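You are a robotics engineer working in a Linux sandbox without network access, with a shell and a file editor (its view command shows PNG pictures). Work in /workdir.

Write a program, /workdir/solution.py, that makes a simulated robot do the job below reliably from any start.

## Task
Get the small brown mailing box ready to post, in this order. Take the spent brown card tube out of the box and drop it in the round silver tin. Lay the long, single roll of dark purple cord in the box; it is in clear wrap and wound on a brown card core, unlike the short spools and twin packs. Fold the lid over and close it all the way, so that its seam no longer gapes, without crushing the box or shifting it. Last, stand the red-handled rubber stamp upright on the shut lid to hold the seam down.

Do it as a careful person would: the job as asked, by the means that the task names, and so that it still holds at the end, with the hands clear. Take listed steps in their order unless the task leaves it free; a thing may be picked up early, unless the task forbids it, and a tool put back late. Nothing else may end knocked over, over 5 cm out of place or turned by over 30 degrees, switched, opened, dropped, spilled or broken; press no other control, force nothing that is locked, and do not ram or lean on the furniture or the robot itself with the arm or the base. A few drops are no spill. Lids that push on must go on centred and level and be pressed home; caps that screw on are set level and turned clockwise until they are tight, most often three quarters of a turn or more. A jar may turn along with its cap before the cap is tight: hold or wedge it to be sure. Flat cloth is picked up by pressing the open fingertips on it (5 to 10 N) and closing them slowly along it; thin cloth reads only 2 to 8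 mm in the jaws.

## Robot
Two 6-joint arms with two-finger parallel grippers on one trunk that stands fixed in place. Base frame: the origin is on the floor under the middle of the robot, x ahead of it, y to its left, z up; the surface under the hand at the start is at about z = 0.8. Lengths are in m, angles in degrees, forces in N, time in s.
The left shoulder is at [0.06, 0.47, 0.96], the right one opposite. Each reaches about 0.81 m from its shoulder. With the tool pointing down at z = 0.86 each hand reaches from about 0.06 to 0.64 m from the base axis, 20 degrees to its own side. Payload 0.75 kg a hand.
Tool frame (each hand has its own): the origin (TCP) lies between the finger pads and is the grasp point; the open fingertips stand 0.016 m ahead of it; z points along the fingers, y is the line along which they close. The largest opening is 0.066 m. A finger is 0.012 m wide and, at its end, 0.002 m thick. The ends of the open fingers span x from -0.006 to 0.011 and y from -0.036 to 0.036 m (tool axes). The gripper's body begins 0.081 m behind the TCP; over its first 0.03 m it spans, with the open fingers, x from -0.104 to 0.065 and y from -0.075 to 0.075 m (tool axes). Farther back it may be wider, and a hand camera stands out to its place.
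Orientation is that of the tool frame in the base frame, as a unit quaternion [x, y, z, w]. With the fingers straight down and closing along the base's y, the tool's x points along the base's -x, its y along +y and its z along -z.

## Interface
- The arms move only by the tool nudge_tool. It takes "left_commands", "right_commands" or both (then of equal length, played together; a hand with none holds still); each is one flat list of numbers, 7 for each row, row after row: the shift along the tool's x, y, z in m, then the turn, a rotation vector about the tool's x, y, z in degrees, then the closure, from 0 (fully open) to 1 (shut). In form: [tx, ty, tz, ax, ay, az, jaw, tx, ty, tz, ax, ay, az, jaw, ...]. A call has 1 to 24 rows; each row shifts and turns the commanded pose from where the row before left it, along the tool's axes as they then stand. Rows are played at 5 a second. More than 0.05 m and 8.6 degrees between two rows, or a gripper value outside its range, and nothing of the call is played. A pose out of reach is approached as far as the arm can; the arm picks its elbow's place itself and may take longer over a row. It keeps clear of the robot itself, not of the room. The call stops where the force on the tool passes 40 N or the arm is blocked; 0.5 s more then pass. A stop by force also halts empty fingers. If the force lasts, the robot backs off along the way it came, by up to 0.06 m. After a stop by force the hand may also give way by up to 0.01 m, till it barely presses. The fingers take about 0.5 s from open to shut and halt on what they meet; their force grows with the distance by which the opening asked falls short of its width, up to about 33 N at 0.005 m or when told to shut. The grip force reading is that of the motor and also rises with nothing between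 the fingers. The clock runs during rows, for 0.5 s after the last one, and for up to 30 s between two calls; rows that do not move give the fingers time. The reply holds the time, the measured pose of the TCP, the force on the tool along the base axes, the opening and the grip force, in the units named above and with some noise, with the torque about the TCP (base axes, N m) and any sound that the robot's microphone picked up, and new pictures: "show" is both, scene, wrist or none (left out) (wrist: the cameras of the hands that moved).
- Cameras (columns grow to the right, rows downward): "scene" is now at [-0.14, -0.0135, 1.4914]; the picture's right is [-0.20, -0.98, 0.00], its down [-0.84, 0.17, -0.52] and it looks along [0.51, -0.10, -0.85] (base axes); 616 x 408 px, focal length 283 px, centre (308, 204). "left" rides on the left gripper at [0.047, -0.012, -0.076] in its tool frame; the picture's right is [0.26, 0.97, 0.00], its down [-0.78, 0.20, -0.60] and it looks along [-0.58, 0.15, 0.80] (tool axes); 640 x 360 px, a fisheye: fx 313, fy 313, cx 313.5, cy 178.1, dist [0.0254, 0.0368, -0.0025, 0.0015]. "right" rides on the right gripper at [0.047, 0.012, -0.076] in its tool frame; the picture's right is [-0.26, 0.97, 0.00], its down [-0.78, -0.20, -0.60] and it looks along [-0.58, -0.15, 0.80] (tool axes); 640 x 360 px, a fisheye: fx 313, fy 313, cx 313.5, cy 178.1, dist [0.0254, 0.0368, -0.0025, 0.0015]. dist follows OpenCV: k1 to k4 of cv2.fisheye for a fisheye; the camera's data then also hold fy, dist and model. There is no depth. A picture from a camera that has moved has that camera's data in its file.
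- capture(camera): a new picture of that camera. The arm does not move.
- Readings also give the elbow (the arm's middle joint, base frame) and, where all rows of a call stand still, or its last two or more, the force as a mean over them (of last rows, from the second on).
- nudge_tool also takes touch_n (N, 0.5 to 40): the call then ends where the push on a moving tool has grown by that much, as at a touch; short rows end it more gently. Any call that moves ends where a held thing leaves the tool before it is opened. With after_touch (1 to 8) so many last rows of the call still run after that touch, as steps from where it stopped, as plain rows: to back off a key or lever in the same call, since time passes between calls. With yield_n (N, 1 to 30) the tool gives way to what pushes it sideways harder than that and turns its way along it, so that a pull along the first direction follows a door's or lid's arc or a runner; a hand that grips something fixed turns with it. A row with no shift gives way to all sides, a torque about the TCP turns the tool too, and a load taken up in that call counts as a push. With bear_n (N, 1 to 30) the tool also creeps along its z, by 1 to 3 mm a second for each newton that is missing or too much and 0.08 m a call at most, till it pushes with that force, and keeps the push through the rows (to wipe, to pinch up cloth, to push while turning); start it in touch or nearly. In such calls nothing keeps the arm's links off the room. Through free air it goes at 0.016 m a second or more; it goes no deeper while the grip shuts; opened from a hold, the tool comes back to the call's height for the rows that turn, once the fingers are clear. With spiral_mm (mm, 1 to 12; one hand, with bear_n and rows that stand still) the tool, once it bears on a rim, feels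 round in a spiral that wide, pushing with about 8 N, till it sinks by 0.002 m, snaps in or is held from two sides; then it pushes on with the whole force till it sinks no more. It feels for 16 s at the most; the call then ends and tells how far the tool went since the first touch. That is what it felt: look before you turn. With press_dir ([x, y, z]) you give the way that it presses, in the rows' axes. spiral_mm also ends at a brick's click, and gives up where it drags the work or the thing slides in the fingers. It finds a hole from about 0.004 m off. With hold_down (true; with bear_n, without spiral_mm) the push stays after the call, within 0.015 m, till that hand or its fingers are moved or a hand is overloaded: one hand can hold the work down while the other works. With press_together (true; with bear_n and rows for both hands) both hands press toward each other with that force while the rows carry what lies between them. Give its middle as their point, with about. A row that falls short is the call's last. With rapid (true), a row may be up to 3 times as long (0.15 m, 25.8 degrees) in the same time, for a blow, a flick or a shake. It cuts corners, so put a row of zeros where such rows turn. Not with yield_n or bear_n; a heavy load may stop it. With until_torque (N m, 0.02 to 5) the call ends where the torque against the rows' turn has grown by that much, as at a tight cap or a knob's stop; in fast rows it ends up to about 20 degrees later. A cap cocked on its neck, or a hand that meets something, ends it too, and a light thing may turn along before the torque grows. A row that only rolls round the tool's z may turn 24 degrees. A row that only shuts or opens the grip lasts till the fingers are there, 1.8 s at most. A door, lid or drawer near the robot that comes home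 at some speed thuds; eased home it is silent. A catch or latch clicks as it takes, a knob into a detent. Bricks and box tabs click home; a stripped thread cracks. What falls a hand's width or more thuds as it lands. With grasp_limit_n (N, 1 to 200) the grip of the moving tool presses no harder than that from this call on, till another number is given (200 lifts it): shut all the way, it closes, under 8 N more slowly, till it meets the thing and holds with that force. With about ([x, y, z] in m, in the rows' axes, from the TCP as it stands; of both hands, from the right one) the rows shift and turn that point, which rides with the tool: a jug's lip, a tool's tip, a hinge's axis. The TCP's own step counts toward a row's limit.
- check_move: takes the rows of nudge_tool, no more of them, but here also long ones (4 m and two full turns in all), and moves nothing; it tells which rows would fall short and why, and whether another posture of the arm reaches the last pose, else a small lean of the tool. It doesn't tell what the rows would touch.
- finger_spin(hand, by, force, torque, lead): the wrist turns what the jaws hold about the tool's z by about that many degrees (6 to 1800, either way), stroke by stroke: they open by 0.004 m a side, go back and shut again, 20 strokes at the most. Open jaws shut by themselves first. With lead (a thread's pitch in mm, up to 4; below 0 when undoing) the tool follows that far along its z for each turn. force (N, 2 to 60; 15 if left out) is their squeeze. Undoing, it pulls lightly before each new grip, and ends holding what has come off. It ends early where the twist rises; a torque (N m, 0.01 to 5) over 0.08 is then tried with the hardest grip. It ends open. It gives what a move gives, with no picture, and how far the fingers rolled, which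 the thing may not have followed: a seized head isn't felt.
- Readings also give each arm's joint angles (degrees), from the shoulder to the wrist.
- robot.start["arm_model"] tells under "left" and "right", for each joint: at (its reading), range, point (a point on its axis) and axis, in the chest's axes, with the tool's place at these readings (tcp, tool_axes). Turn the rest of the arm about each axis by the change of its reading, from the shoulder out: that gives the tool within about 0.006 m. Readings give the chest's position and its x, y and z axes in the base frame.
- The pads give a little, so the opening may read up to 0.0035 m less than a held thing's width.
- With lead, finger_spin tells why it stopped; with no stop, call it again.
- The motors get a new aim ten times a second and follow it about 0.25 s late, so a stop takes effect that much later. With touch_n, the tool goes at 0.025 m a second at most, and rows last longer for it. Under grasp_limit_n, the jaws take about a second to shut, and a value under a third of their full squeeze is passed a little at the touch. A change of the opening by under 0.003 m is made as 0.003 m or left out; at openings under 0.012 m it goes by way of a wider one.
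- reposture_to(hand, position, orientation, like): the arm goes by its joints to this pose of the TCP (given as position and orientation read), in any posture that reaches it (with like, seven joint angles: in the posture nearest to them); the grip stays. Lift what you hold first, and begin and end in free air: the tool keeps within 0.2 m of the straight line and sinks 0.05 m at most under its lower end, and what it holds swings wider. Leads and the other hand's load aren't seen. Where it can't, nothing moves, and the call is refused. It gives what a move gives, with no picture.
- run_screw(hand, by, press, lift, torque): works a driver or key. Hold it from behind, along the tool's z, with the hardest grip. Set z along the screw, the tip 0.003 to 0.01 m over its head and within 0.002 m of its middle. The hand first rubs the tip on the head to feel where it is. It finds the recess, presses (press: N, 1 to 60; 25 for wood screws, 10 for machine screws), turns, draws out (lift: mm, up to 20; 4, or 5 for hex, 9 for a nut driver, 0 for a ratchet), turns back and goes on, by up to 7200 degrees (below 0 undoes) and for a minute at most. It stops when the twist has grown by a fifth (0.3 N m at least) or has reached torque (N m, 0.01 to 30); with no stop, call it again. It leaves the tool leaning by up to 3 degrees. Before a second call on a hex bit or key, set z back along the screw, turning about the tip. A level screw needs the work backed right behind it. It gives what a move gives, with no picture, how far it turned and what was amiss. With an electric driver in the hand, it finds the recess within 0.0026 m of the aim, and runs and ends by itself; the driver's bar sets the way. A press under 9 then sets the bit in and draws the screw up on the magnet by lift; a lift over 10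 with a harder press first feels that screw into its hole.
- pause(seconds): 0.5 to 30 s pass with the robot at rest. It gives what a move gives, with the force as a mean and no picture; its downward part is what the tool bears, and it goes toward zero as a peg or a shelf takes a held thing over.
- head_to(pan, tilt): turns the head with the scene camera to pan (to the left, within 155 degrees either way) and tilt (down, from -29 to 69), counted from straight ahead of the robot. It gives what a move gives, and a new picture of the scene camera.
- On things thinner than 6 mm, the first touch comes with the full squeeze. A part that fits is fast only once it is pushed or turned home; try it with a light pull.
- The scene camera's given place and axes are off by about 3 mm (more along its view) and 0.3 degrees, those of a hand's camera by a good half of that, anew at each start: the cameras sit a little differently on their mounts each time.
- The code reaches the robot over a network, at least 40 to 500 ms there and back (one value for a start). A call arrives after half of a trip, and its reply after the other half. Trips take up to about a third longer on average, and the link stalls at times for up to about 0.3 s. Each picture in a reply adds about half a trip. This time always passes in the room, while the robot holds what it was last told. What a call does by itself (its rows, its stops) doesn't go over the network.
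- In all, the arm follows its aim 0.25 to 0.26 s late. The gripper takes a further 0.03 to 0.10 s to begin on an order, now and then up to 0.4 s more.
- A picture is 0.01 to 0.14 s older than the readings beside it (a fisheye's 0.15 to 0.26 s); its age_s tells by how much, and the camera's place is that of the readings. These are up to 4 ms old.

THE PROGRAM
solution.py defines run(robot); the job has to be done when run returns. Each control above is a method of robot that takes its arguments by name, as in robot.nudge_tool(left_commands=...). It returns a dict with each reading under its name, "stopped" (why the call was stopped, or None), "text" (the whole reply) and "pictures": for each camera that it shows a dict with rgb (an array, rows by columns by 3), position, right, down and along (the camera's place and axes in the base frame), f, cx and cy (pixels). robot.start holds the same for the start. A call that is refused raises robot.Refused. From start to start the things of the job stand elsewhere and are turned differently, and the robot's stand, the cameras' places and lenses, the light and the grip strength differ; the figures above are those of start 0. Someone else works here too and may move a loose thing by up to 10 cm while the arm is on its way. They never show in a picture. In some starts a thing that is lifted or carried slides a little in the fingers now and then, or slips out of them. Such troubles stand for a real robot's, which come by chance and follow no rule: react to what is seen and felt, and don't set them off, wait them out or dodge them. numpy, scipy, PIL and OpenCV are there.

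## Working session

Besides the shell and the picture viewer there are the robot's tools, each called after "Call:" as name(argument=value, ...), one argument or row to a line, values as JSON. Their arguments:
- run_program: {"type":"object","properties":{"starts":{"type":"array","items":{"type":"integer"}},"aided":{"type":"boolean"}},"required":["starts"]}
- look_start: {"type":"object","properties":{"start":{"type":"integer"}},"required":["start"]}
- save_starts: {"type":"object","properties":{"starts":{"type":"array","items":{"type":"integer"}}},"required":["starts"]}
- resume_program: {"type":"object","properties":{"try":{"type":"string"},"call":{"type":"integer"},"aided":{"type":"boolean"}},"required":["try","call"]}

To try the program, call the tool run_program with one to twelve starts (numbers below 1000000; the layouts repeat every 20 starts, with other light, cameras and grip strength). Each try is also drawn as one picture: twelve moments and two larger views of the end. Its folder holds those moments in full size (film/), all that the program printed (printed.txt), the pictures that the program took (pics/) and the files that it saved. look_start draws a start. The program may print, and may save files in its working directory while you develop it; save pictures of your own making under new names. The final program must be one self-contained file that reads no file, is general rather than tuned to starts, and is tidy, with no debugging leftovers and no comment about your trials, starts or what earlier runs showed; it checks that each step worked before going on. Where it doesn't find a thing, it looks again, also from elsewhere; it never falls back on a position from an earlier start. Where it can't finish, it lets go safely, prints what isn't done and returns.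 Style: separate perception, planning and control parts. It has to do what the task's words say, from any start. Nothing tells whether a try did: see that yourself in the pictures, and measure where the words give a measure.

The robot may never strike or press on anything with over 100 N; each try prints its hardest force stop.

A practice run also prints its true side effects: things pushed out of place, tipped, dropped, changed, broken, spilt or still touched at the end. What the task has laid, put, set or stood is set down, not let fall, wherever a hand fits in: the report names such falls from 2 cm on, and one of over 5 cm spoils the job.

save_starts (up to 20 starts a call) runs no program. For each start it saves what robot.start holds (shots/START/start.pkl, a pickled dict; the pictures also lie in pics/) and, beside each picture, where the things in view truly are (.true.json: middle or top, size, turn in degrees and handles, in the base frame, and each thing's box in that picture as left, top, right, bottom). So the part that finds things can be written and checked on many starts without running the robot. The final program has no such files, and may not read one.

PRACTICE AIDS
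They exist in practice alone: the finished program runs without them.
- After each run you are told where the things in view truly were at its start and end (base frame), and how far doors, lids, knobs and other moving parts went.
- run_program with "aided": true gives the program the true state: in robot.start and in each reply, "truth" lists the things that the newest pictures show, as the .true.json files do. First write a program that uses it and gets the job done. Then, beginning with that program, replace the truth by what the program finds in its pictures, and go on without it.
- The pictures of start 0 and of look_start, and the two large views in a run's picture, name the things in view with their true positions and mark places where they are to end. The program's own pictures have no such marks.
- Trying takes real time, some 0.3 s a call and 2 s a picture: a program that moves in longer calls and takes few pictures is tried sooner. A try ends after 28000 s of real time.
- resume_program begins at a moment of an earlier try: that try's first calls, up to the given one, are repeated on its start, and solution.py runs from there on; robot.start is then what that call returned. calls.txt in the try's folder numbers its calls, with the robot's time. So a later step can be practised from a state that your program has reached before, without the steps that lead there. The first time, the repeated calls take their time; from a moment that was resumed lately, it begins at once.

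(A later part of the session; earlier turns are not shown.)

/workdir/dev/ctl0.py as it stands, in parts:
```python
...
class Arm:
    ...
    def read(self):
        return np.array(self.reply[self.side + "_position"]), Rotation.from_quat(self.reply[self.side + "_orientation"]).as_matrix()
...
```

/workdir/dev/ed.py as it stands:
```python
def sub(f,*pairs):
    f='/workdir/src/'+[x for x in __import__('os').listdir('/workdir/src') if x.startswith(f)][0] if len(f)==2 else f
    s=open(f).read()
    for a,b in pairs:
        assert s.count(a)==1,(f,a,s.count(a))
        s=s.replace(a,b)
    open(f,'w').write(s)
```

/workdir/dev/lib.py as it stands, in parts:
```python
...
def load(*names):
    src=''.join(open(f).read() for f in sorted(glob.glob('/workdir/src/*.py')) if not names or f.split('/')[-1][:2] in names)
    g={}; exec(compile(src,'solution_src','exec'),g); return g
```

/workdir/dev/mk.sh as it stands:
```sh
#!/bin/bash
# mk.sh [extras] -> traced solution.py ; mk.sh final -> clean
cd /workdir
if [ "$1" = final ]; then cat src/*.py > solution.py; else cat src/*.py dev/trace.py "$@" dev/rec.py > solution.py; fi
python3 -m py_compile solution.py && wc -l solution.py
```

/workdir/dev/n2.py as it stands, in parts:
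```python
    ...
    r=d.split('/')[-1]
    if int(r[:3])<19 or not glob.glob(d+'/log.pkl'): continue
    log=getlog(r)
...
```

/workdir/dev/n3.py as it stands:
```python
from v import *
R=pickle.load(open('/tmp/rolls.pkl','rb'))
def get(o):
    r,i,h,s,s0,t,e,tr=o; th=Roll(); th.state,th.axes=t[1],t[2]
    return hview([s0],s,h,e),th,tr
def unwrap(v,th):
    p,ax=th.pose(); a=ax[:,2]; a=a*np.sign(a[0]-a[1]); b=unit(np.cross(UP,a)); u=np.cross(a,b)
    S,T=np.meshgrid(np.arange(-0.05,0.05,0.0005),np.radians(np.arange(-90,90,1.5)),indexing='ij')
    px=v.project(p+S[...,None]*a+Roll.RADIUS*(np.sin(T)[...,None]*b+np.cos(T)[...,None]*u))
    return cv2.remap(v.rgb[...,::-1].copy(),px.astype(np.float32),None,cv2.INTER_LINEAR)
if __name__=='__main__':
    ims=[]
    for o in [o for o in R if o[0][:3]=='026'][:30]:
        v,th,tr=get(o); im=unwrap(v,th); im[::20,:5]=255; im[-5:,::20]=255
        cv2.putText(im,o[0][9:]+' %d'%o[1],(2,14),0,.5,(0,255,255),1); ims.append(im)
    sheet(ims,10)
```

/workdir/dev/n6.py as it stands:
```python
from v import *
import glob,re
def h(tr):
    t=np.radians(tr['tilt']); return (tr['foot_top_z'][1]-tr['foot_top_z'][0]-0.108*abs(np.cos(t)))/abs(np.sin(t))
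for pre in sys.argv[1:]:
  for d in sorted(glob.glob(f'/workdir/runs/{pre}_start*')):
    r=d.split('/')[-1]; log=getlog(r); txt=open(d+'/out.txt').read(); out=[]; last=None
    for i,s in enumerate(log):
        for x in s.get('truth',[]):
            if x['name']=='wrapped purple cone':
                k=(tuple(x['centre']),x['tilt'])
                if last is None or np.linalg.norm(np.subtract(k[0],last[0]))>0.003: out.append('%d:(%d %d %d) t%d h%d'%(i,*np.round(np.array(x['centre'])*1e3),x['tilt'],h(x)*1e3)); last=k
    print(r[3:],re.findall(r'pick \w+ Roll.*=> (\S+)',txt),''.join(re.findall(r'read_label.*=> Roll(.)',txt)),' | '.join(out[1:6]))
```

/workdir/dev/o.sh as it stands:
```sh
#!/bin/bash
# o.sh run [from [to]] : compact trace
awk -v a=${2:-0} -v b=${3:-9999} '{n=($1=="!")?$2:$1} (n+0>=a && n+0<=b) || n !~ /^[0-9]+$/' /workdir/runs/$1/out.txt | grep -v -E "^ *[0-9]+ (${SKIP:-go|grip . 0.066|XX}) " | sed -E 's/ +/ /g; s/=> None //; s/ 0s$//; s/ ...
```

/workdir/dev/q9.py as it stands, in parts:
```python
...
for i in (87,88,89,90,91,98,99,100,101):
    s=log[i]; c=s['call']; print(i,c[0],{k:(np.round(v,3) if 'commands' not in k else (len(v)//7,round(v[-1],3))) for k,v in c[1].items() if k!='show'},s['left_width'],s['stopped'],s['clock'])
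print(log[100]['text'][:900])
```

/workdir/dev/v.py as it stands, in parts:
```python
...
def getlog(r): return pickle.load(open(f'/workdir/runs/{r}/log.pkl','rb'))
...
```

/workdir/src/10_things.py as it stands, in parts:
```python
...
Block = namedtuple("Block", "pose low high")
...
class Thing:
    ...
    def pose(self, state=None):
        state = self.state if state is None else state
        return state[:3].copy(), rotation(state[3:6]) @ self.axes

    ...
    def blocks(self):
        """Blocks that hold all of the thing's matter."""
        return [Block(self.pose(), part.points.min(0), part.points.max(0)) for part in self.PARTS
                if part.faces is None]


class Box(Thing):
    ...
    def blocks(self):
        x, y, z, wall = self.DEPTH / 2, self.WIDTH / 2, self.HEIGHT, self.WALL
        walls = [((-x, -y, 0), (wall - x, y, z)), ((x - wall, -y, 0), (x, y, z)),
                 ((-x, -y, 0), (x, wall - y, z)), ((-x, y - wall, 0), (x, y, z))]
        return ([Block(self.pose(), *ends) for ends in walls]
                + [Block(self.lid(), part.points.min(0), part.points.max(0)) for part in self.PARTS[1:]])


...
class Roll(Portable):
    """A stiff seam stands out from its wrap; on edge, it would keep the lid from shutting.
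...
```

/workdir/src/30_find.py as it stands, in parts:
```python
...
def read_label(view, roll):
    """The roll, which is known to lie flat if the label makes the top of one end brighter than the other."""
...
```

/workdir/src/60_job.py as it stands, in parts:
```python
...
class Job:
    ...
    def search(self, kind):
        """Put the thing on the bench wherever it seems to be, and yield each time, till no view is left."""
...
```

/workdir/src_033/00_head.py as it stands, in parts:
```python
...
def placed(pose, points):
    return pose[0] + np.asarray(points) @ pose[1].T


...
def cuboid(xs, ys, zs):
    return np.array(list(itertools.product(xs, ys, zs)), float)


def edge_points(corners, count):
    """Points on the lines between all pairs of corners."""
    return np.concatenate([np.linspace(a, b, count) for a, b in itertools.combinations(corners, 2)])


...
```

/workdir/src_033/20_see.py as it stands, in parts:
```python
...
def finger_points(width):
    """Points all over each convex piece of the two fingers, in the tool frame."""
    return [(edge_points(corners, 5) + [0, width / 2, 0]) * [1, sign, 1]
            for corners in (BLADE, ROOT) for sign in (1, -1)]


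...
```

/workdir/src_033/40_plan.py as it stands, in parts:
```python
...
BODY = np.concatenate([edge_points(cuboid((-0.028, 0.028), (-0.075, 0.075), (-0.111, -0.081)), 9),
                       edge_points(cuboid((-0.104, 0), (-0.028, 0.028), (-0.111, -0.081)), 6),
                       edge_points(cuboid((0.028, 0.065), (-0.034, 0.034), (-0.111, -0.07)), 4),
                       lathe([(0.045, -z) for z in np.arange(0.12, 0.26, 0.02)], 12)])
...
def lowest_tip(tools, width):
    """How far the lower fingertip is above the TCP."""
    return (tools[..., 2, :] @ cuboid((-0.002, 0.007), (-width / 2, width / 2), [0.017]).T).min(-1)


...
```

Call:
run_program(
  starts=[194,185,167,169,164,133],
  aided=true,
)

```text
start 194: the program ran to its end; ended at 251 s after 95 calls; force stops 0; side effects: none; picture: runs/039_start194/film.png
truly, at the start (base frame, m): spent card core middle [0.39, 0.0, 0.825], turned -90.0 degrees; scrap tin top [0.395, -0.237, 0.804], turned 3.0 degrees; wrapped purple cone middle [0.444, 0.176, 0.815], turned -90.0 degrees; mailing box top [0.39, 0.0, 0.804], turned 90.0 degrees; mailing box lid middle [0.318, 0.0, 0.901], turned to 110.0 degrees (shut 0.0, open 115.0); rubber stamp middle [0.451, -0.36, 0.839], turned 31.0 degrees; mailing box top top [0.314, 0.0, 0.905], turned 90.0 degrees; scrap tin middle [0.395, -0.237, 0.825], turned 3.0 degrees; kraft mailing box middle [0.39, 0.0, 0.821], turned 90.0 degrees; bench scale tare button middle [0.544, -0.255, 0.819], slid to -0.0 (shut 0.0, open 0.002); whale-fall blue cord spool middle [0.603, 0.089, 0.922], turned -90.0 degrees; prussian blue cord spool middle [0.603, 0.118, 0.922], turned -90.0 degrees; jade blue cord spool middle [0.603, 0.059, 0.922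], turned -90.0 degrees; iceland blue cord spool middle [0.603, 0.148, 0.922], turned -90.0 degrees; navy twin pack middle [0.562, -0.06, 0.814], turned -93.0 degrees; kraft sample tray middle [0.62, 0.08, 0.944], turned -90.0 degrees
truly, at the end (base frame, m): spent card core middle [0.388, -0.238, 0.825], turned -178.0 degrees; scrap tin top [0.395, -0.237, 0.804], turned 3.0 degrees; wrapped purple cone middle [0.391, -0.01, 0.818], turned -174.0 degrees; mailing box top [0.392, 0.002, 0.804], turned 90.0 degrees; mailing box lid middle [0.401, 0.002, 0.842], turned to -0.0 degrees (shut 0.0, open 115.0); rubber stamp middle [0.409, 0.002, 0.883], turned 76.0 degrees; mailing box top top [0.407, 0.002, 0.844], turned 90.0 degrees; sponge middle [0.32, -0.6, 0.816]; scrap tin middle [0.395, -0.237, 0.825], turned 3.0 degrees; wrapped ivory spool middle [0.554, 0.444, 0.814], turned 46.0 degrees; wrapped coral spool middle [0.538, 0.336, 0.814], turned 72.0 degrees; wrapped lilac spool middle [0.527, 0.292, 0.814], turned 174.0 degrees; red cord sample sachet middle [0.55, -0.565, 0.801], turned -86.0 degrees; blue cord cone middle [0.605, 0.5, 0.862], turned -90.0 degrees; blossom twin pack middle [0.585, 0.389, 0.814], turned -52.0 degrees; green cord sample sachet middle [0.54, -0.645, 0.801], turned -96.0 degrees
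truly, parts that move: mailing box lid turns from 0 (shut) to 115 (open) degrees: 110 at the start, -0 to 112.5 on the way, -0 at the end; bench scale tare button slides from 0 (shut) to 2 (open) mm: -0 at the start, -0 to -0 on the way, -0 at the end; printer power switch turns from -12 (shut) to 12 (open) degrees: -12 at the start, -12 to -12 on the way, -12 at the end; print button slides from 0 (shut) to 2 (open) mm: -0 at the start, -0 to -0 on the way, -0 at the end
! 48 stopped in row 10 (left hand): the held thing left the tool; the commanded pose is now the measured one []
The box is ready to post.

start 185: the program ran to its end; ended at 222 s after 83 calls; force stops 0; side effects: none; picture: runs/039_start185/film.png
truly, at the start (base frame, m): spent card core middle [0.39, 0.1, 0.825], turned -90.0 degrees; scrap tin top [0.412, -0.088, 0.804], turned -139.0 degrees; wrapped purple cone middle [0.444, 0.276, 0.815], turned -90.0 degrees; mailing box top [0.39, 0.1, 0.804], turned 90.0 degrees; mailing box lid middle [0.318, 0.1, 0.901], turned to 110.0 degrees (shut 0.0, open 115.0); rubber stamp middle [0.3, -0.183, 0.839], turned 72.0 degrees; mailing box top top [0.314, 0.1, 0.905], turned 90.0 degrees; kraft mailing box middle [0.39, 0.1, 0.821], turned 90.0 degrees; scrap tin middle [0.412, -0.088, 0.825], turned -139.0 degrees; prussian blue cord spool middle [0.603, 0.218, 0.922], turned -90.0 degrees; whale-fall blue cord spool middle [0.603, 0.189, 0.922], turned -90.0 degrees; iceland blue cord spool middle [0.603, 0.248, 0.922], turned -90.0 degrees; jade blue cord spool middle [0.603, 0.159, 0.922], turned -90.0 degrees; wave blue cord spool middle [0.632, 0.218, 0.956], turned -90.0 degrees; moonlight blue cord spool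 middle [0.632, 0.188, 0.956], turned -90.0 degrees; sea blue cord spool middle [0.632, 0.247, 0.956], turned -90.0 degrees
truly, at the end (base frame, m): spent card core middle [0.415, -0.086, 0.825], turned -48.0 degrees; scrap tin top [0.413, -0.085, 0.804], turned -140.0 degrees; mailing box top [0.391, 0.098, 0.804], turned 90.0 degrees; mailing box lid middle [0.4, 0.098, 0.842], turned to -0.0 degrees (shut 0.0, open 115.0); rubber stamp middle [0.413, 0.097, 0.883], turned 71.0 degrees; mailing box top top [0.406, 0.098, 0.844], turned 90.0 degrees; sponge middle [0.32, -0.5, 0.816]; spray bottle trigger middle [0.388, -0.707, 1.025], turned to -0.0 degrees (shut 0.0, open 20.0); spray bottle middle [0.42, -0.725, 0.935], turned -30.0 degrees; wrapped lilac spool middle [0.527, 0.391, 0.814], turned 174.0 degrees; wrapped coral spool middle [0.538, 0.436, 0.814], turned 72.0 degrees; red cord sample sachet middle [0.55, -0.465, 0.801], turned -86.0 degrees; green cord sample sachet middle [0.54, -0.545, 0.801], turned -96.0 degrees; wrapped ivory spool middle [0.554, 0.543, 0.814], turned 46.0 degrees; empty bobbin middle [0.535, 0.645, 0.822], turned 110.0 degrees; blossom twin pack middle [0.585, 0.489, 0.814], turned -52.0 degrees
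truly, parts that move: mailing box lid turns from 0 (shut) to 115 (open) degrees: 110 at the start, -0 to 110.1 on the way, -0 at the end; bench scale tare button slides from 0 (shut) to 2 (open) mm: -0 at the start, -0 to -0 on the way, -0 at the end; spray bottle trigger turns from 0 (shut) to 20 (open) degrees: -0 at the start, -0 to -0 on the way, -0 at the end
The box is ready to post.

start 167: the program ran to its end; ended at 258 s after 93 calls; force stops 0; side effects: none; picture: runs/039_start167/film.png
truly, at the start (base frame, m): spent card core middle [0.39, 0.0, 0.825], turned -90.0 degrees; scrap tin top [0.407, -0.234, 0.804], turned 25.0 degrees; wrapped purple cone middle [0.444, 0.176, 0.815], turned -90.0 degrees; mailing box top [0.39, 0.0, 0.804], turned 90.0 degrees; mailing box lid middle [0.318, 0.0, 0.901], turned to 110.0 degrees (shut 0.0, open 115.0); rubber stamp middle [0.313, -0.305, 0.839], turned 134.0 degrees; mailing box top top [0.314, 0.0, 0.905], turned 90.0 degrees; scrap tin middle [0.407, -0.234, 0.825], turned 25.0 degrees; kraft mailing box middle [0.39, 0.0, 0.821], turned 90.0 degrees; bench scale tare button middle [0.544, -0.255, 0.819], slid to -0.0 (shut 0.0, open 0.002); whale-fall blue cord spool middle [0.603, 0.089, 0.922], turned -90.0 degrees; prussian blue cord spool middle [0.603, 0.118, 0.922], turned -90.0 degrees; jade blue cord spool middle [0.603, 0.059, 0.922], turned -90.0 degrees; iceland blue cord spool middle [0.603, 0.148, 0.922], turned -90.0 degrees; navy twin pack middle [0.562, -0.06, 0.814], turned -93.0 degrees; kraft sample tray middle [0.62, 0.08, 0.944], turned -90.0 degrees
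truly, at the end (base frame, m): spent card core middle [0.407, -0.237, 0.825], turned -152.0 degrees; scrap tin top [0.407, -0.234, 0.804], turned 25.0 degrees; wrapped purple cone middle [0.393, -0.002, 0.818], turned 179.0 degrees; mailing box top [0.393, 0.003, 0.804], turned 90.0 degrees; mailing box lid middle [0.402, 0.003, 0.842], turned to -0.0 degrees (shut 0.0, open 115.0); rubber stamp middle [0.411, 0.005, 0.883], turned 164.0 degrees; mailing box top top [0.408, 0.003, 0.844], turned 90.0 degrees; sponge middle [0.32, -0.6, 0.816]; scrap tin middle [0.407, -0.234, 0.825], turned 25.0 degrees; spray bottle trigger middle [0.388, -0.807, 1.025], turned to -0.0 degrees (shut 0.0, open 20.0); wrapped ivory spool middle [0.554, 0.444, 0.814], turned 46.0 degrees; wrapped coral spool middle [0.538, 0.336, 0.814], turned 72.0 degrees; wrapped lilac spool middle [0.527, 0.292, 0.814], turned 174.0 degrees; blue cord cone middle [0.605, 0.5, 0.862], turned -90.0 degrees; red cord sample sachet middle [0.55, -0.565, 0.801], turned -86.0 degrees; blossom twin pack middle [0.585, 0.389, 0.814], turned -52.0 degrees
truly, parts that move: mailing box lid turns from 0 (shut) to 115 (open) degrees: 110 at the start, -0 to 110.1 on the way, -0 at the end; bench scale tare button slides from 0 (shut) to 2 (open) mm: -0 at the start, -0 to -0 on the way, -0 at the end; spray bottle trigger turns from 0 (shut) to 20 (open) degrees: -0 at the start, -0 to -0 on the way, -0 at the end
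! 66 None ['heard: thud']
The box is ready to post.

start 169: the program ran to its end; ended at 254 s after 85 calls; force stops 0; side effects: none; picture: runs/039_start169/film.png
truly, at the start (base frame, m): spent card core middle [0.39, 0.1, 0.825], turned -90.0 degrees; scrap tin top [0.448, -0.101, 0.804], turned 16.0 degrees; wrapped purple cone middle [0.444, 0.276, 0.815], turned -90.0 degrees; mailing box top [0.39, 0.1, 0.804], turned 90.0 degrees; mailing box lid middle [0.318, 0.1, 0.901], turned to 110.0 degrees (shut 0.0, open 115.0); rubber stamp middle [0.288, -0.133, 0.839], turned 130.0 degrees; mailing box top top [0.314, 0.1, 0.905], turned 90.0 degrees; kraft mailing box middle [0.39, 0.1, 0.821], turned 90.0 degrees; scrap tin middle [0.448, -0.101, 0.825], turned 16.0 degrees; jade blue cord spool middle [0.603, 0.159, 0.922], turned -90.0 degrees; whale-fall blue cord spool middle [0.603, 0.189, 0.922], turned -90.0 degrees; prussian blue cord spool middle [0.603, 0.218, 0.922], turned -90.0 degrees; iceland blue cord spool middle [0.603, 0.248, 0.922], turned -90.0 degrees; kraft sample tray middle [0.62, 0.18, 0.944], turned -90.0 degrees; moonlight blue cord spool middle [0.632, 0.188, 0.956], turned -90.0 degrees; wave blue cord spool middle [0.632, 0.218, 0.956], turned -90.0 degrees
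truly, at the end (base frame, m): spent card core middle [0.452, -0.093, 0.826], turned -153.0 degrees; scrap tin top [0.448, -0.101, 0.804], turned 16.0 degrees; mailing box top [0.391, 0.097, 0.804], turned 89.0 degrees; mailing box lid middle [0.4, 0.097, 0.842], turned to -0.0 degrees (shut 0.0, open 115.0); rubber stamp middle [0.406, 0.098, 0.883], turned 159.0 degrees; mailing box top top [0.406, 0.097, 0.844], turned 89.0 degrees; sponge middle [0.32, -0.5, 0.816]; spray bottle trigger middle [0.388, -0.707, 1.025], turned to -0.0 degrees (shut 0.0, open 20.0); spray bottle middle [0.42, -0.725, 0.935], turned -30.0 degrees; wrapped lilac spool middle [0.527, 0.391, 0.814], turned 174.0 degrees; wrapped coral spool middle [0.538, 0.436, 0.814], turned 72.0 degrees; red cord sample sachet middle [0.55, -0.465, 0.801], turned -86.0 degrees; green cord sample sachet middle [0.54, -0.545, 0.801], turned -96.0 degrees; wrapped ivory spool middle [0.554, 0.543, 0.814], turned 46.0 degrees; yellow cord sample sachet middle [0.55, -0.625, 0.801], turned -81.0 degrees; blossom twin pack middle [0.585, 0.489, 0.814], turned -52.0 degrees
truly, parts that move: mailing box lid turns from 0 (shut) to 115 (open) degrees: 110 at the start, -0 to 115 on the way, -0 at the end; bench scale tare button slides from 0 (shut) to 2 (open) mm: -0 at the start, -0 to -0 on the way, -0 at the end; spray bottle trigger turns from 0 (shut) to 20 (open) degrees: -0 at the start, -0 to -0 on the way, -0 at the end
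The box is ready to post.

start 164: the program ran to its end; ended at 229 s after 87 calls; force stops 0; side effects: none; picture: runs/039_start164/film.png
truly, at the start (base frame, m): spent card core middle [0.39, 0.0, 0.825], turned -90.0 degrees; scrap tin top [0.445, -0.243, 0.804], turned 166.0 degrees; wrapped purple cone middle [0.444, 0.176, 0.815], turned -90.0 degrees; mailing box top [0.39, 0.0, 0.804], turned 90.0 degrees; mailing box lid middle [0.318, 0.0, 0.901], turned to 110.0 degrees (shut 0.0, open 115.0); rubber stamp middle [0.368, -0.342, 0.839], turned -89.0 degrees; mailing box top top [0.314, 0.0, 0.905], turned 90.0 degrees; kraft mailing box middle [0.39, 0.0, 0.821], turned 90.0 degrees; scrap tin middle [0.445, -0.243, 0.825], turned 166.0 degrees; bench scale tare button middle [0.544, -0.255, 0.819], slid to -0.0 (shut 0.0, open 0.002); jade blue cord spool middle [0.603, 0.059, 0.922], turned -90.0 degrees; whale-fall blue cord spool middle [0.603, 0.089, 0.922], turned -90.0 degrees; prussian blue cord spool middle [0.603, 0.118, 0.922], turned -90.0 degrees; iceland blue cord spool middle [0.603, 0.148, 0.922], turned -90.0 degrees; kraft sample tray middle [0.62, 0.08, 0.944], turned -90.0 degrees; moonlight blue cord spool middle [0.632, 0.088, 0.956], turned -90.0 degrees
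truly, at the end (base frame, m): spent card core middle [0.435, -0.244, 0.825], turned 164.0 degrees; scrap tin top [0.443, -0.241, 0.804], turned 166.0 degrees; wrapped purple cone middle [0.399, -0.008, 0.818], turned -180.0 degrees; mailing box top [0.391, 0.001, 0.804], turned 90.0 degrees; mailing box lid middle [0.4, 0.001, 0.842], turned to -0.0 degrees (shut 0.0, open 115.0); rubber stamp middle [0.41, 0.007, 0.883], turned -59.0 degrees; mailing box top top [0.406, 0.001, 0.844], turned 90.0 degrees; sponge middle [0.32, -0.6, 0.816]; scrap tin middle [0.443, -0.241, 0.825], turned 166.0 degrees; spray bottle trigger middle [0.388, -0.807, 1.025], turned to -0.0 degrees (shut 0.0, open 20.0); wrapped ivory spool middle [0.554, 0.443, 0.814], turned 46.0 degrees; wrapped coral spool middle [0.538, 0.336, 0.814], turned 72.0 degrees; wrapped lilac spool middle [0.527, 0.291, 0.814], turned 174.0 degrees; red cord sample sachet middle [0.55, -0.565, 0.801], turned -86.0 degrees; blue cord cone middle [0.605, 0.5, 0.862], turned -90.0 degrees; green cord sample sachet middle [0.54, -0.645, 0.801], turned -96.0 degrees
truly, parts that move: mailing box lid turns from 0 (shut) to 115 (open) degrees: 110 at the start, -0 to 112.9 on the way, -0 at the end; bench scale tare button slides from 0 (shut) to 2 (open) mm: -0 at the start, -0 to -0 on the way, -0 at the end; spray bottle trigger turns from 0 (shut) to 20 (open) degrees: -0 at the start, -0 to -0 on the way, -0 at the end
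The box is ready to post.

start 133: the program ran to its end; ended at 229 s after 83 calls; force stops 0; side effects: none; picture: runs/039_start133/film.png
truly, at the start (base frame, m): spent card core middle [0.39, 0.0, 0.825], turned -90.0 degrees; scrap tin top [0.463, -0.257, 0.804], turned 7.0 degrees; wrapped purple cone middle [0.444, 0.176, 0.815], turned -90.0 degrees; mailing box top [0.39, 0.0, 0.804], turned 90.0 degrees; mailing box lid middle [0.318, 0.0, 0.901], turned to 110.0 degrees (shut 0.0, open 115.0); rubber stamp middle [0.343, -0.354, 0.839], turned -114.0 degrees; mailing box top top [0.314, 0.0, 0.905], turned 90.0 degrees; scrap tin middle [0.463, -0.257, 0.825], turned 7.0 degrees; kraft mailing box middle [0.39, 0.0, 0.821], turned 90.0 degrees; bench scale tare button middle [0.544, -0.255, 0.819], slid to -0.0 (shut 0.0, open 0.002); jade blue cord spool middle [0.603, 0.059, 0.922], turned -90.0 degrees; whale-fall blue cord spool middle [0.603, 0.089, 0.922], turned -90.0 degrees; prussian blue cord spool middle [0.603, 0.118, 0.922], turned -90.0 degrees; iceland blue cord spool middle [0.603, 0.148, 0.922], turned -90.0 degrees; navy twin pack middle [0.562, -0.06, 0.814], turned -93.0 degrees; kraft sample tray middle [0.62, 0.08, 0.944], turned -90.0 degrees
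truly, at the end (base frame, m): spent card core middle [0.457, -0.259, 0.825], turned 180.0 degrees; scrap tin top [0.463, -0.257, 0.804], turned 7.0 degrees; mailing box top [0.393, -0.003, 0.804], turned 90.0 degrees; mailing box lid middle [0.402, -0.003, 0.842], turned to -0.0 degrees (shut 0.0, open 115.0); rubber stamp middle [0.412, -0.002, 0.883], turned -83.0 degrees; mailing box top top [0.408, -0.003, 0.844], turned 90.0 degrees; sponge middle [0.32, -0.6, 0.816]; spray bottle trigger middle [0.388, -0.807, 1.025], turned to -0.0 degrees (shut 0.0, open 20.0); scrap tin middle [0.463, -0.257, 0.825], turned 7.0 degrees; wrapped ivory spool middle [0.554, 0.444, 0.814], turned 46.0 degrees; wrapped coral spool middle [0.538, 0.336, 0.814], turned 72.0 degrees; wrapped lilac spool middle [0.527, 0.292, 0.814], turned 174.0 degrees; red cord sample sachet middle [0.55, -0.565, 0.801], turned -86.0 degrees; blue cord cone middle [0.605, 0.5, 0.862], turned -90.0 degrees; blossom twin pack middle [0.585, 0.389, 0.814], turned -52.0 degrees; green cord sample sachet middle [0.54, -0.645, 0.801], turned -96.0 degrees
truly, parts that move: mailing box lid turns from 0 (shut) to 115 (open) degrees: 110 at the start, -0 to 110.9 on the way, -0 at the end; bench scale tare button slides from 0 (shut) to 2 (open) mm: -0 at the start, -0 to -0 on the way, -0 at the end; spray bottle trigger turns from 0 (shut) to 20 (open) degrees: -0 at the start, -0 to -0 on the way, -0 at the end
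The box is ready to post.
```

```bash
cd /workdir/dev && python3 n6.py 039 034; SKIP='find_in_hand|has_moved|go' bash o.sh 039_start194 38 66 | cut -c1-150
```

```text
_start133 ['0.043'] ^^ 39:(447 174 841) t91 h33 | 40:(441 166 843) t92 h39 | 41:(404 -14 877) t92 h39 | 44:(399 -15 867) t92 h39 | 45:(398 -14 863) t93 h37
_start164 ['0.044'] ^^ 42:(444 171 817) t91 h41 | 43:(445 171 841) t91 h41 | 44:(434 163 844) t92 h36 | 45:(412 -9 885) t92 h36 | 48:(406 -10 873) t92 h35
_start167 ['0.042'] ^^ 50:(446 174 842) t91 h34 | 51:(442 168 844) t91 h39 | 52:(411 -3 885) t92 h39 | 55:(404 -4 873) t91 h40 | 56:(390 -6 827) t91 h40
_start169 ['0.042'] ^^ 40:(446 274 842) t91 h32 | 41:(432 262 841) t95 h38 | 42:(396 81 874) t95 h37 | 45:(391 79 864) t95 h38 | 46:(385 86 836) t65 h56
_start185 ['0.043'] ^^ 37:(444 272 815) t91 h33 | 38:(446 272 839) t91 h33 | 39:(432 260 839) t92 h39 | 40:(403 86 882) t92 h40 | 43:(399 86 866) t92 h39
_start194 ['0.043'] ^^ 41:(444 172 816) t91 h35 | 42:(446 171 841) t91 h35 | 43:(435 163 840) t95 h44 | 44:(403 -17 879) t95 h43 | 47:(396 -17 866) t94 h45
_start194 ['0.044']  46:(444 164 818) t91 h45 | 47:(445 164 844) t91 h44 | 48:(436 157 841) t93 h41 | 49:(399 -15 877) t94 h41 | 52:(395 -18 869) t93 h41
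 38 settle L ([.418 .178 .843] <0,18,0>) => True at [.4176 .1773 .8435] w.066 F[3 -3 6] s[.1 0 0 .3 -.1 -.2]
 40 bear_down L .022 3 at [.4291 .1768 .8249] w.066 F[-9 9 8] s[0 0 0 0 0 0]
 40 feel_floor L .800 => True at [.4291 .1768 .8185] w.066 F[-9 9 8] s[0 0 0 0 0 0]
 41 grip L 0 28.000 at [.4291 .1755 .818] w.043 F[-10 10 4] s[0 0 0 0 0 0]
 42 rise L .025 => True at [.4309 .1736 .8426] w.043 F[-2 1 -9] s[-.1 -.3 .5 .6 -.1 -.2]
 42 pick L Roll ([.426 .178 .82] <0,18,0>) 0 => .043
 43 travel L ([.432 .18 .845] <-87,19,-8>)
 44 travel L ([.402 -.001 .885] <-87,19,-8>)
 45 align => S(.02 Box[.3857 .0005] yaw .4 lid 109.7) d[-3 1 -6] e[1 -1 2.2 -2.7 -.9 -.9]
 46 find => S(.95 Box[.3865 -.0001] yaw .9 lid 111.5)
 46 settle L ([.402 -.001 .885] <-87,19,-8>) .005 => True at [.406 -.0008 .8868] w.040 F[-16 20 -2] s[-.2 -.7 1.7 -.2 -.8 .3]
 47 settle L ([.398 -.001 .873] <-87,19,-8>) => True at [.3981 -.0004 .8734] w.040 F[20 -24 -2] s[-.2 -.7 1.7 -.2 -.9 .5]
! 48 stopped in row 10 (L hand): the held thing L the tool; the commanded pose is now the measured one []
 50 lower L ([.384 -.001 .828] <-87,19,-8>) => False
 51 travel L ([.402 -.001 .885] <-87,19,-8>)
 52 align => S(.03 Box[.3857 .0005] yaw .2 lid 109.7) d[-2 1 -6] e[1.1 -1 2.2 -2.8 -1.1 -1.1]
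 53 find => S(.89 Box[.3863 -.0001] yaw .9 lid 111.5)
 53 settle L ([.402 -.001 .885] <-87,19,-8>) .005 => True at [.4022 -.0005 .8868] w.028 F[-17 20 -2] s[.1 .4 -.1 -.2 -.1 .2]
 54 settle L ([.398 -.001 .873] <-87,19,-8>) => True at [.3979 -.0007 .8728] w.028 F[5 -4 5] s[0 .4 -.2 -0 -.1 .1]
 55 lower L ([.384 -.001 .828] <-87,19,-8>) => True
 56 grip L .051 at [.3859 -.0025 .8317] w.051 F[-2 4 6] s[0 .4 -.2 -0 -.1 .1]
 57 rise L .076 [.3 .004 .999] => True at [.409 -.0014 .9103] w.051 F[-2 1 -8] s[0 .6 -.3 -.1 -.1 -0]
 57 put L <-87,18,-8> => True 2s
 58 find => S(.94 Box[.3864 -.0002] yaw .5 lid 113.8)
 59 find => S(.88 Tin[.3927 -.2356 .7999] z[0 0 1])
 60 travel L ([.384 .057 .957] <-90,2,0>)
 61 grip L .066 at [.3855 .0563 .9579] w.066 F[-3 5 -2] s[-.1 .5 -0 .1 .1 -.2]
 62 align => S(.96 Box[.3858 .0007] yaw -.2 lid 114.4) d[-2 -1 2] e[.7 -1.7 1.8 -2.2 -1.1 -1.2]
 62 find => S(.90 Roll^[.3766 -.0021 .8191] z[-.09 1 0]) d[-0 0 -0] e[.7 -1.7 1.8 -2.2 -1.1 -1.2] 5s
 62 read_label Roll^[.3766 -.0021 .8191] z[-.09 1 0] => Roll^[.3766 -.0021 .8191] z[-.09 1 0]
 63 grip R 0 5 at [.2162 -.453 1.0471] w.000 F[0 -0 -0] s[.5 -.2 -.1 -.5 -0 .6]
 64 travel L ([.22 .45 1.05] <0,0,0>)
 65 travel R ([.276 -.003 .928] <60,18,0>)
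The box is ready to post.
```

```bash
cd /workdir/dev && cat > n7.py <<'E'
from n3 import *
import glob,re
A=[];B=[]
for o in R:
    v,th,tr=get(o); r=read_label(v,th)
    if tr and r.flat and abs(tr['centre'][0]-0.444)<0.002 and tr['yaw']==-90: A.append((np.array(tr['centre'])-r.pose()[0])@r.pose()[1])
print('first sightings',len(A),np.median(A,0).round(4),np.std(A,0).round(4))
out=[]
for d in sorted(glob.glob('/workdir/runs/02[0-27-9]_start*')+glob.glob('/workdir/runs/03[0149]_start*')):
    r=d.split('/')[-1]
    if not glob.glob(d+'/log.pkl'): continue
    log=getlog(r); txt=open(d+'/out.txt').read()
    m=re.search(r'^ *(\d+) find_in_hand Roll',txt,re.M)
    if not m: continue
    s=log[int(m.group(1))]; T={x['name']:x for x in s.get('truth',[])}
    if 'wrapped purple cone' in T and 'kraft mailing box' in T:
        q=np.subtract(T['wrapped purple cone']['centre'],T['kraft mailing box']['centre'])
        if abs(q[1])<0.04 and abs(q[0])<0.04: out.append(round(q[1]*1e3))
print(len(out),sorted(out))
for d in sorted(glob.glob('/workdir/runs/039_start*')):
    r=d.split('/')[-1]; log=getlog(r); txt=open(d+'/out.txt').read()
    i=int(re.search(r'^ *(\d+) pick left Roll.*=> 0',txt,re.M).group(1)); print(r,[round(s['left_width']*1e4) for s in log[i-1:i+9]])
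E
python3 n7.py
```

```text
first sightings 51 [ 0.0001  0.0039 -0.0129] [0.0001 0.0034 0.0036]
45 [-21, -20, -19, -19, -18, -17, -15, -15, -15, -14, -14, -14, -13, -13, -13, -13, -13, -12, -12, -12, -12, -12, -11, -11, -11, -11, -11, -11, -10, -10, -10, -9, -9, -9, -8, -8, -6, -6, -5, -3, -3, -1, 4, 12, 16]
039_start133 [425, 425, 425, 425, 425, 425, 425, 425, 425, 422]
039_start164 [441, 441, 429, 429, 429, 429, 429, 429, 507, 507]
039_start167 [421, 421, 421, 421, 421, 421, 421, 421, 510, 510]
039_start169 [422, 422, 422, 422, 422, 422, 422, 281, 508, 508]
039_start185 [427, 427, 427, 427, 426, 426, 427, 426, 426, 421]
039_start194 [433, 433, 402, 402, 402, 402, 402, 281, 281, 281]
```

```bash
cd /workdir/dev && python3 - <<'E'
from ed import sub
sub('10',
('''def ledge(front, right, low, high):''','''def block_corners(block):
    return placed(block.pose, cuboid(*zip(block.low, block.high)))


def ledge(front, right, low, high):'''),
('''    """A stiff seam stands out from its wrap; on edge, it would keep the lid from shutting.

    It is known to lie flat if its label shows on top. Its x is then up, its z points to the
    label's end and its y to the seam.
    """
''','''    """Its wrap is longer at one end, and has a stiff fin that would keep the lid open if it stood up.

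    It is known to lie flat if its label shows on top. Its x is then up, its y points to the fin,
    and its z to the label's end, where the wrap is shorter.
    """
'''),
('''    SEAM = 0.013          # how far the seam stands out
    ON_EDGE = 0.034       # if the fingers close further on it, the seam isn't between them
''','''    FIN, TAIL = np.array([0, 0.013, 0]), np.array([0, 0, -0.011])     # how far the wrap reaches and is shifted
    ON_EDGE = 0.034       # if the fingers close further on it, the fin isn't between them
'''),
('''        return np.array([0, self.flat * self.SEAM / 2, 0])
''','''        return self.flat * self.FIN / 2
'''),
('''        return [Block(self.pose(), -self.WRAP, self.WRAP)]
''','''        return [Block(self.pose(), self.flat * self.TAIL - self.WRAP, self.flat * (self.TAIL + self.FIN) + self.WRAP)]
'''),
("(0.066, 0.054), 28.0, 0.044,","(0.066, 0.054), 28.0, 0.043,"))
sub('40',
('''    return np.concatenate([*finger_points(width), BODY]
                          + [placed(pose, edge_points(cuboid(*zip(low, high)), 5)) for pose, low, high in blocks])
''','''    return np.concatenate([*finger_points(width), BODY] + [edge_points(block_corners(block), 5) for block in blocks])
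'''),
('''        for (position, axes), low, high in blocks:
            corners = placed((position, axes), cuboid(*zip(low, high)))
''','''        for block in blocks:
            ((position, axes), low, high), corners = block, block_corners(block)
'''),
('''    corners = tools @ np.concatenate(load.corners()).T
    bottoms = np.minimum(corners[:, 2].min(1), lowest_tip(tools, width) - 0.001)
    positions = goal.spot - np.c_[(corners.min(2) + corners.max(2))[:, :2] / 2, bottoms]
''','''    bottoms = np.minimum((tools[:, 2] @ np.concatenate(load.corners()).T).min(1), lowest_tip(tools, width) - 0.001)
    outline = tools[:, :2] @ np.concatenate([block_corners(block) for block in load.blocks()]).T
    positions = goal.spot - np.c_[(outline.min(2) + outline.max(2)) / 2, bottoms]
'''))
sub('60',('np.arange(-0.018, 0.013, 0.002)','np.arange(-0.012, 0.007, 0.002)'),
('brush the seam of its wrap down','brush the fin of its wrap down'))
E
cd .. && bash dev/mk.sh && cat >> dev/n6.py <<'E'
    i=int(re.search(r'^ *(\d+) pick \w+ Roll.*=> 0',txt,re.M).group(1)); print('      ',[round(s['left_width']*1e4) for s in log[i-1:i+9]])
E
```

```text
1802 solution.py
```

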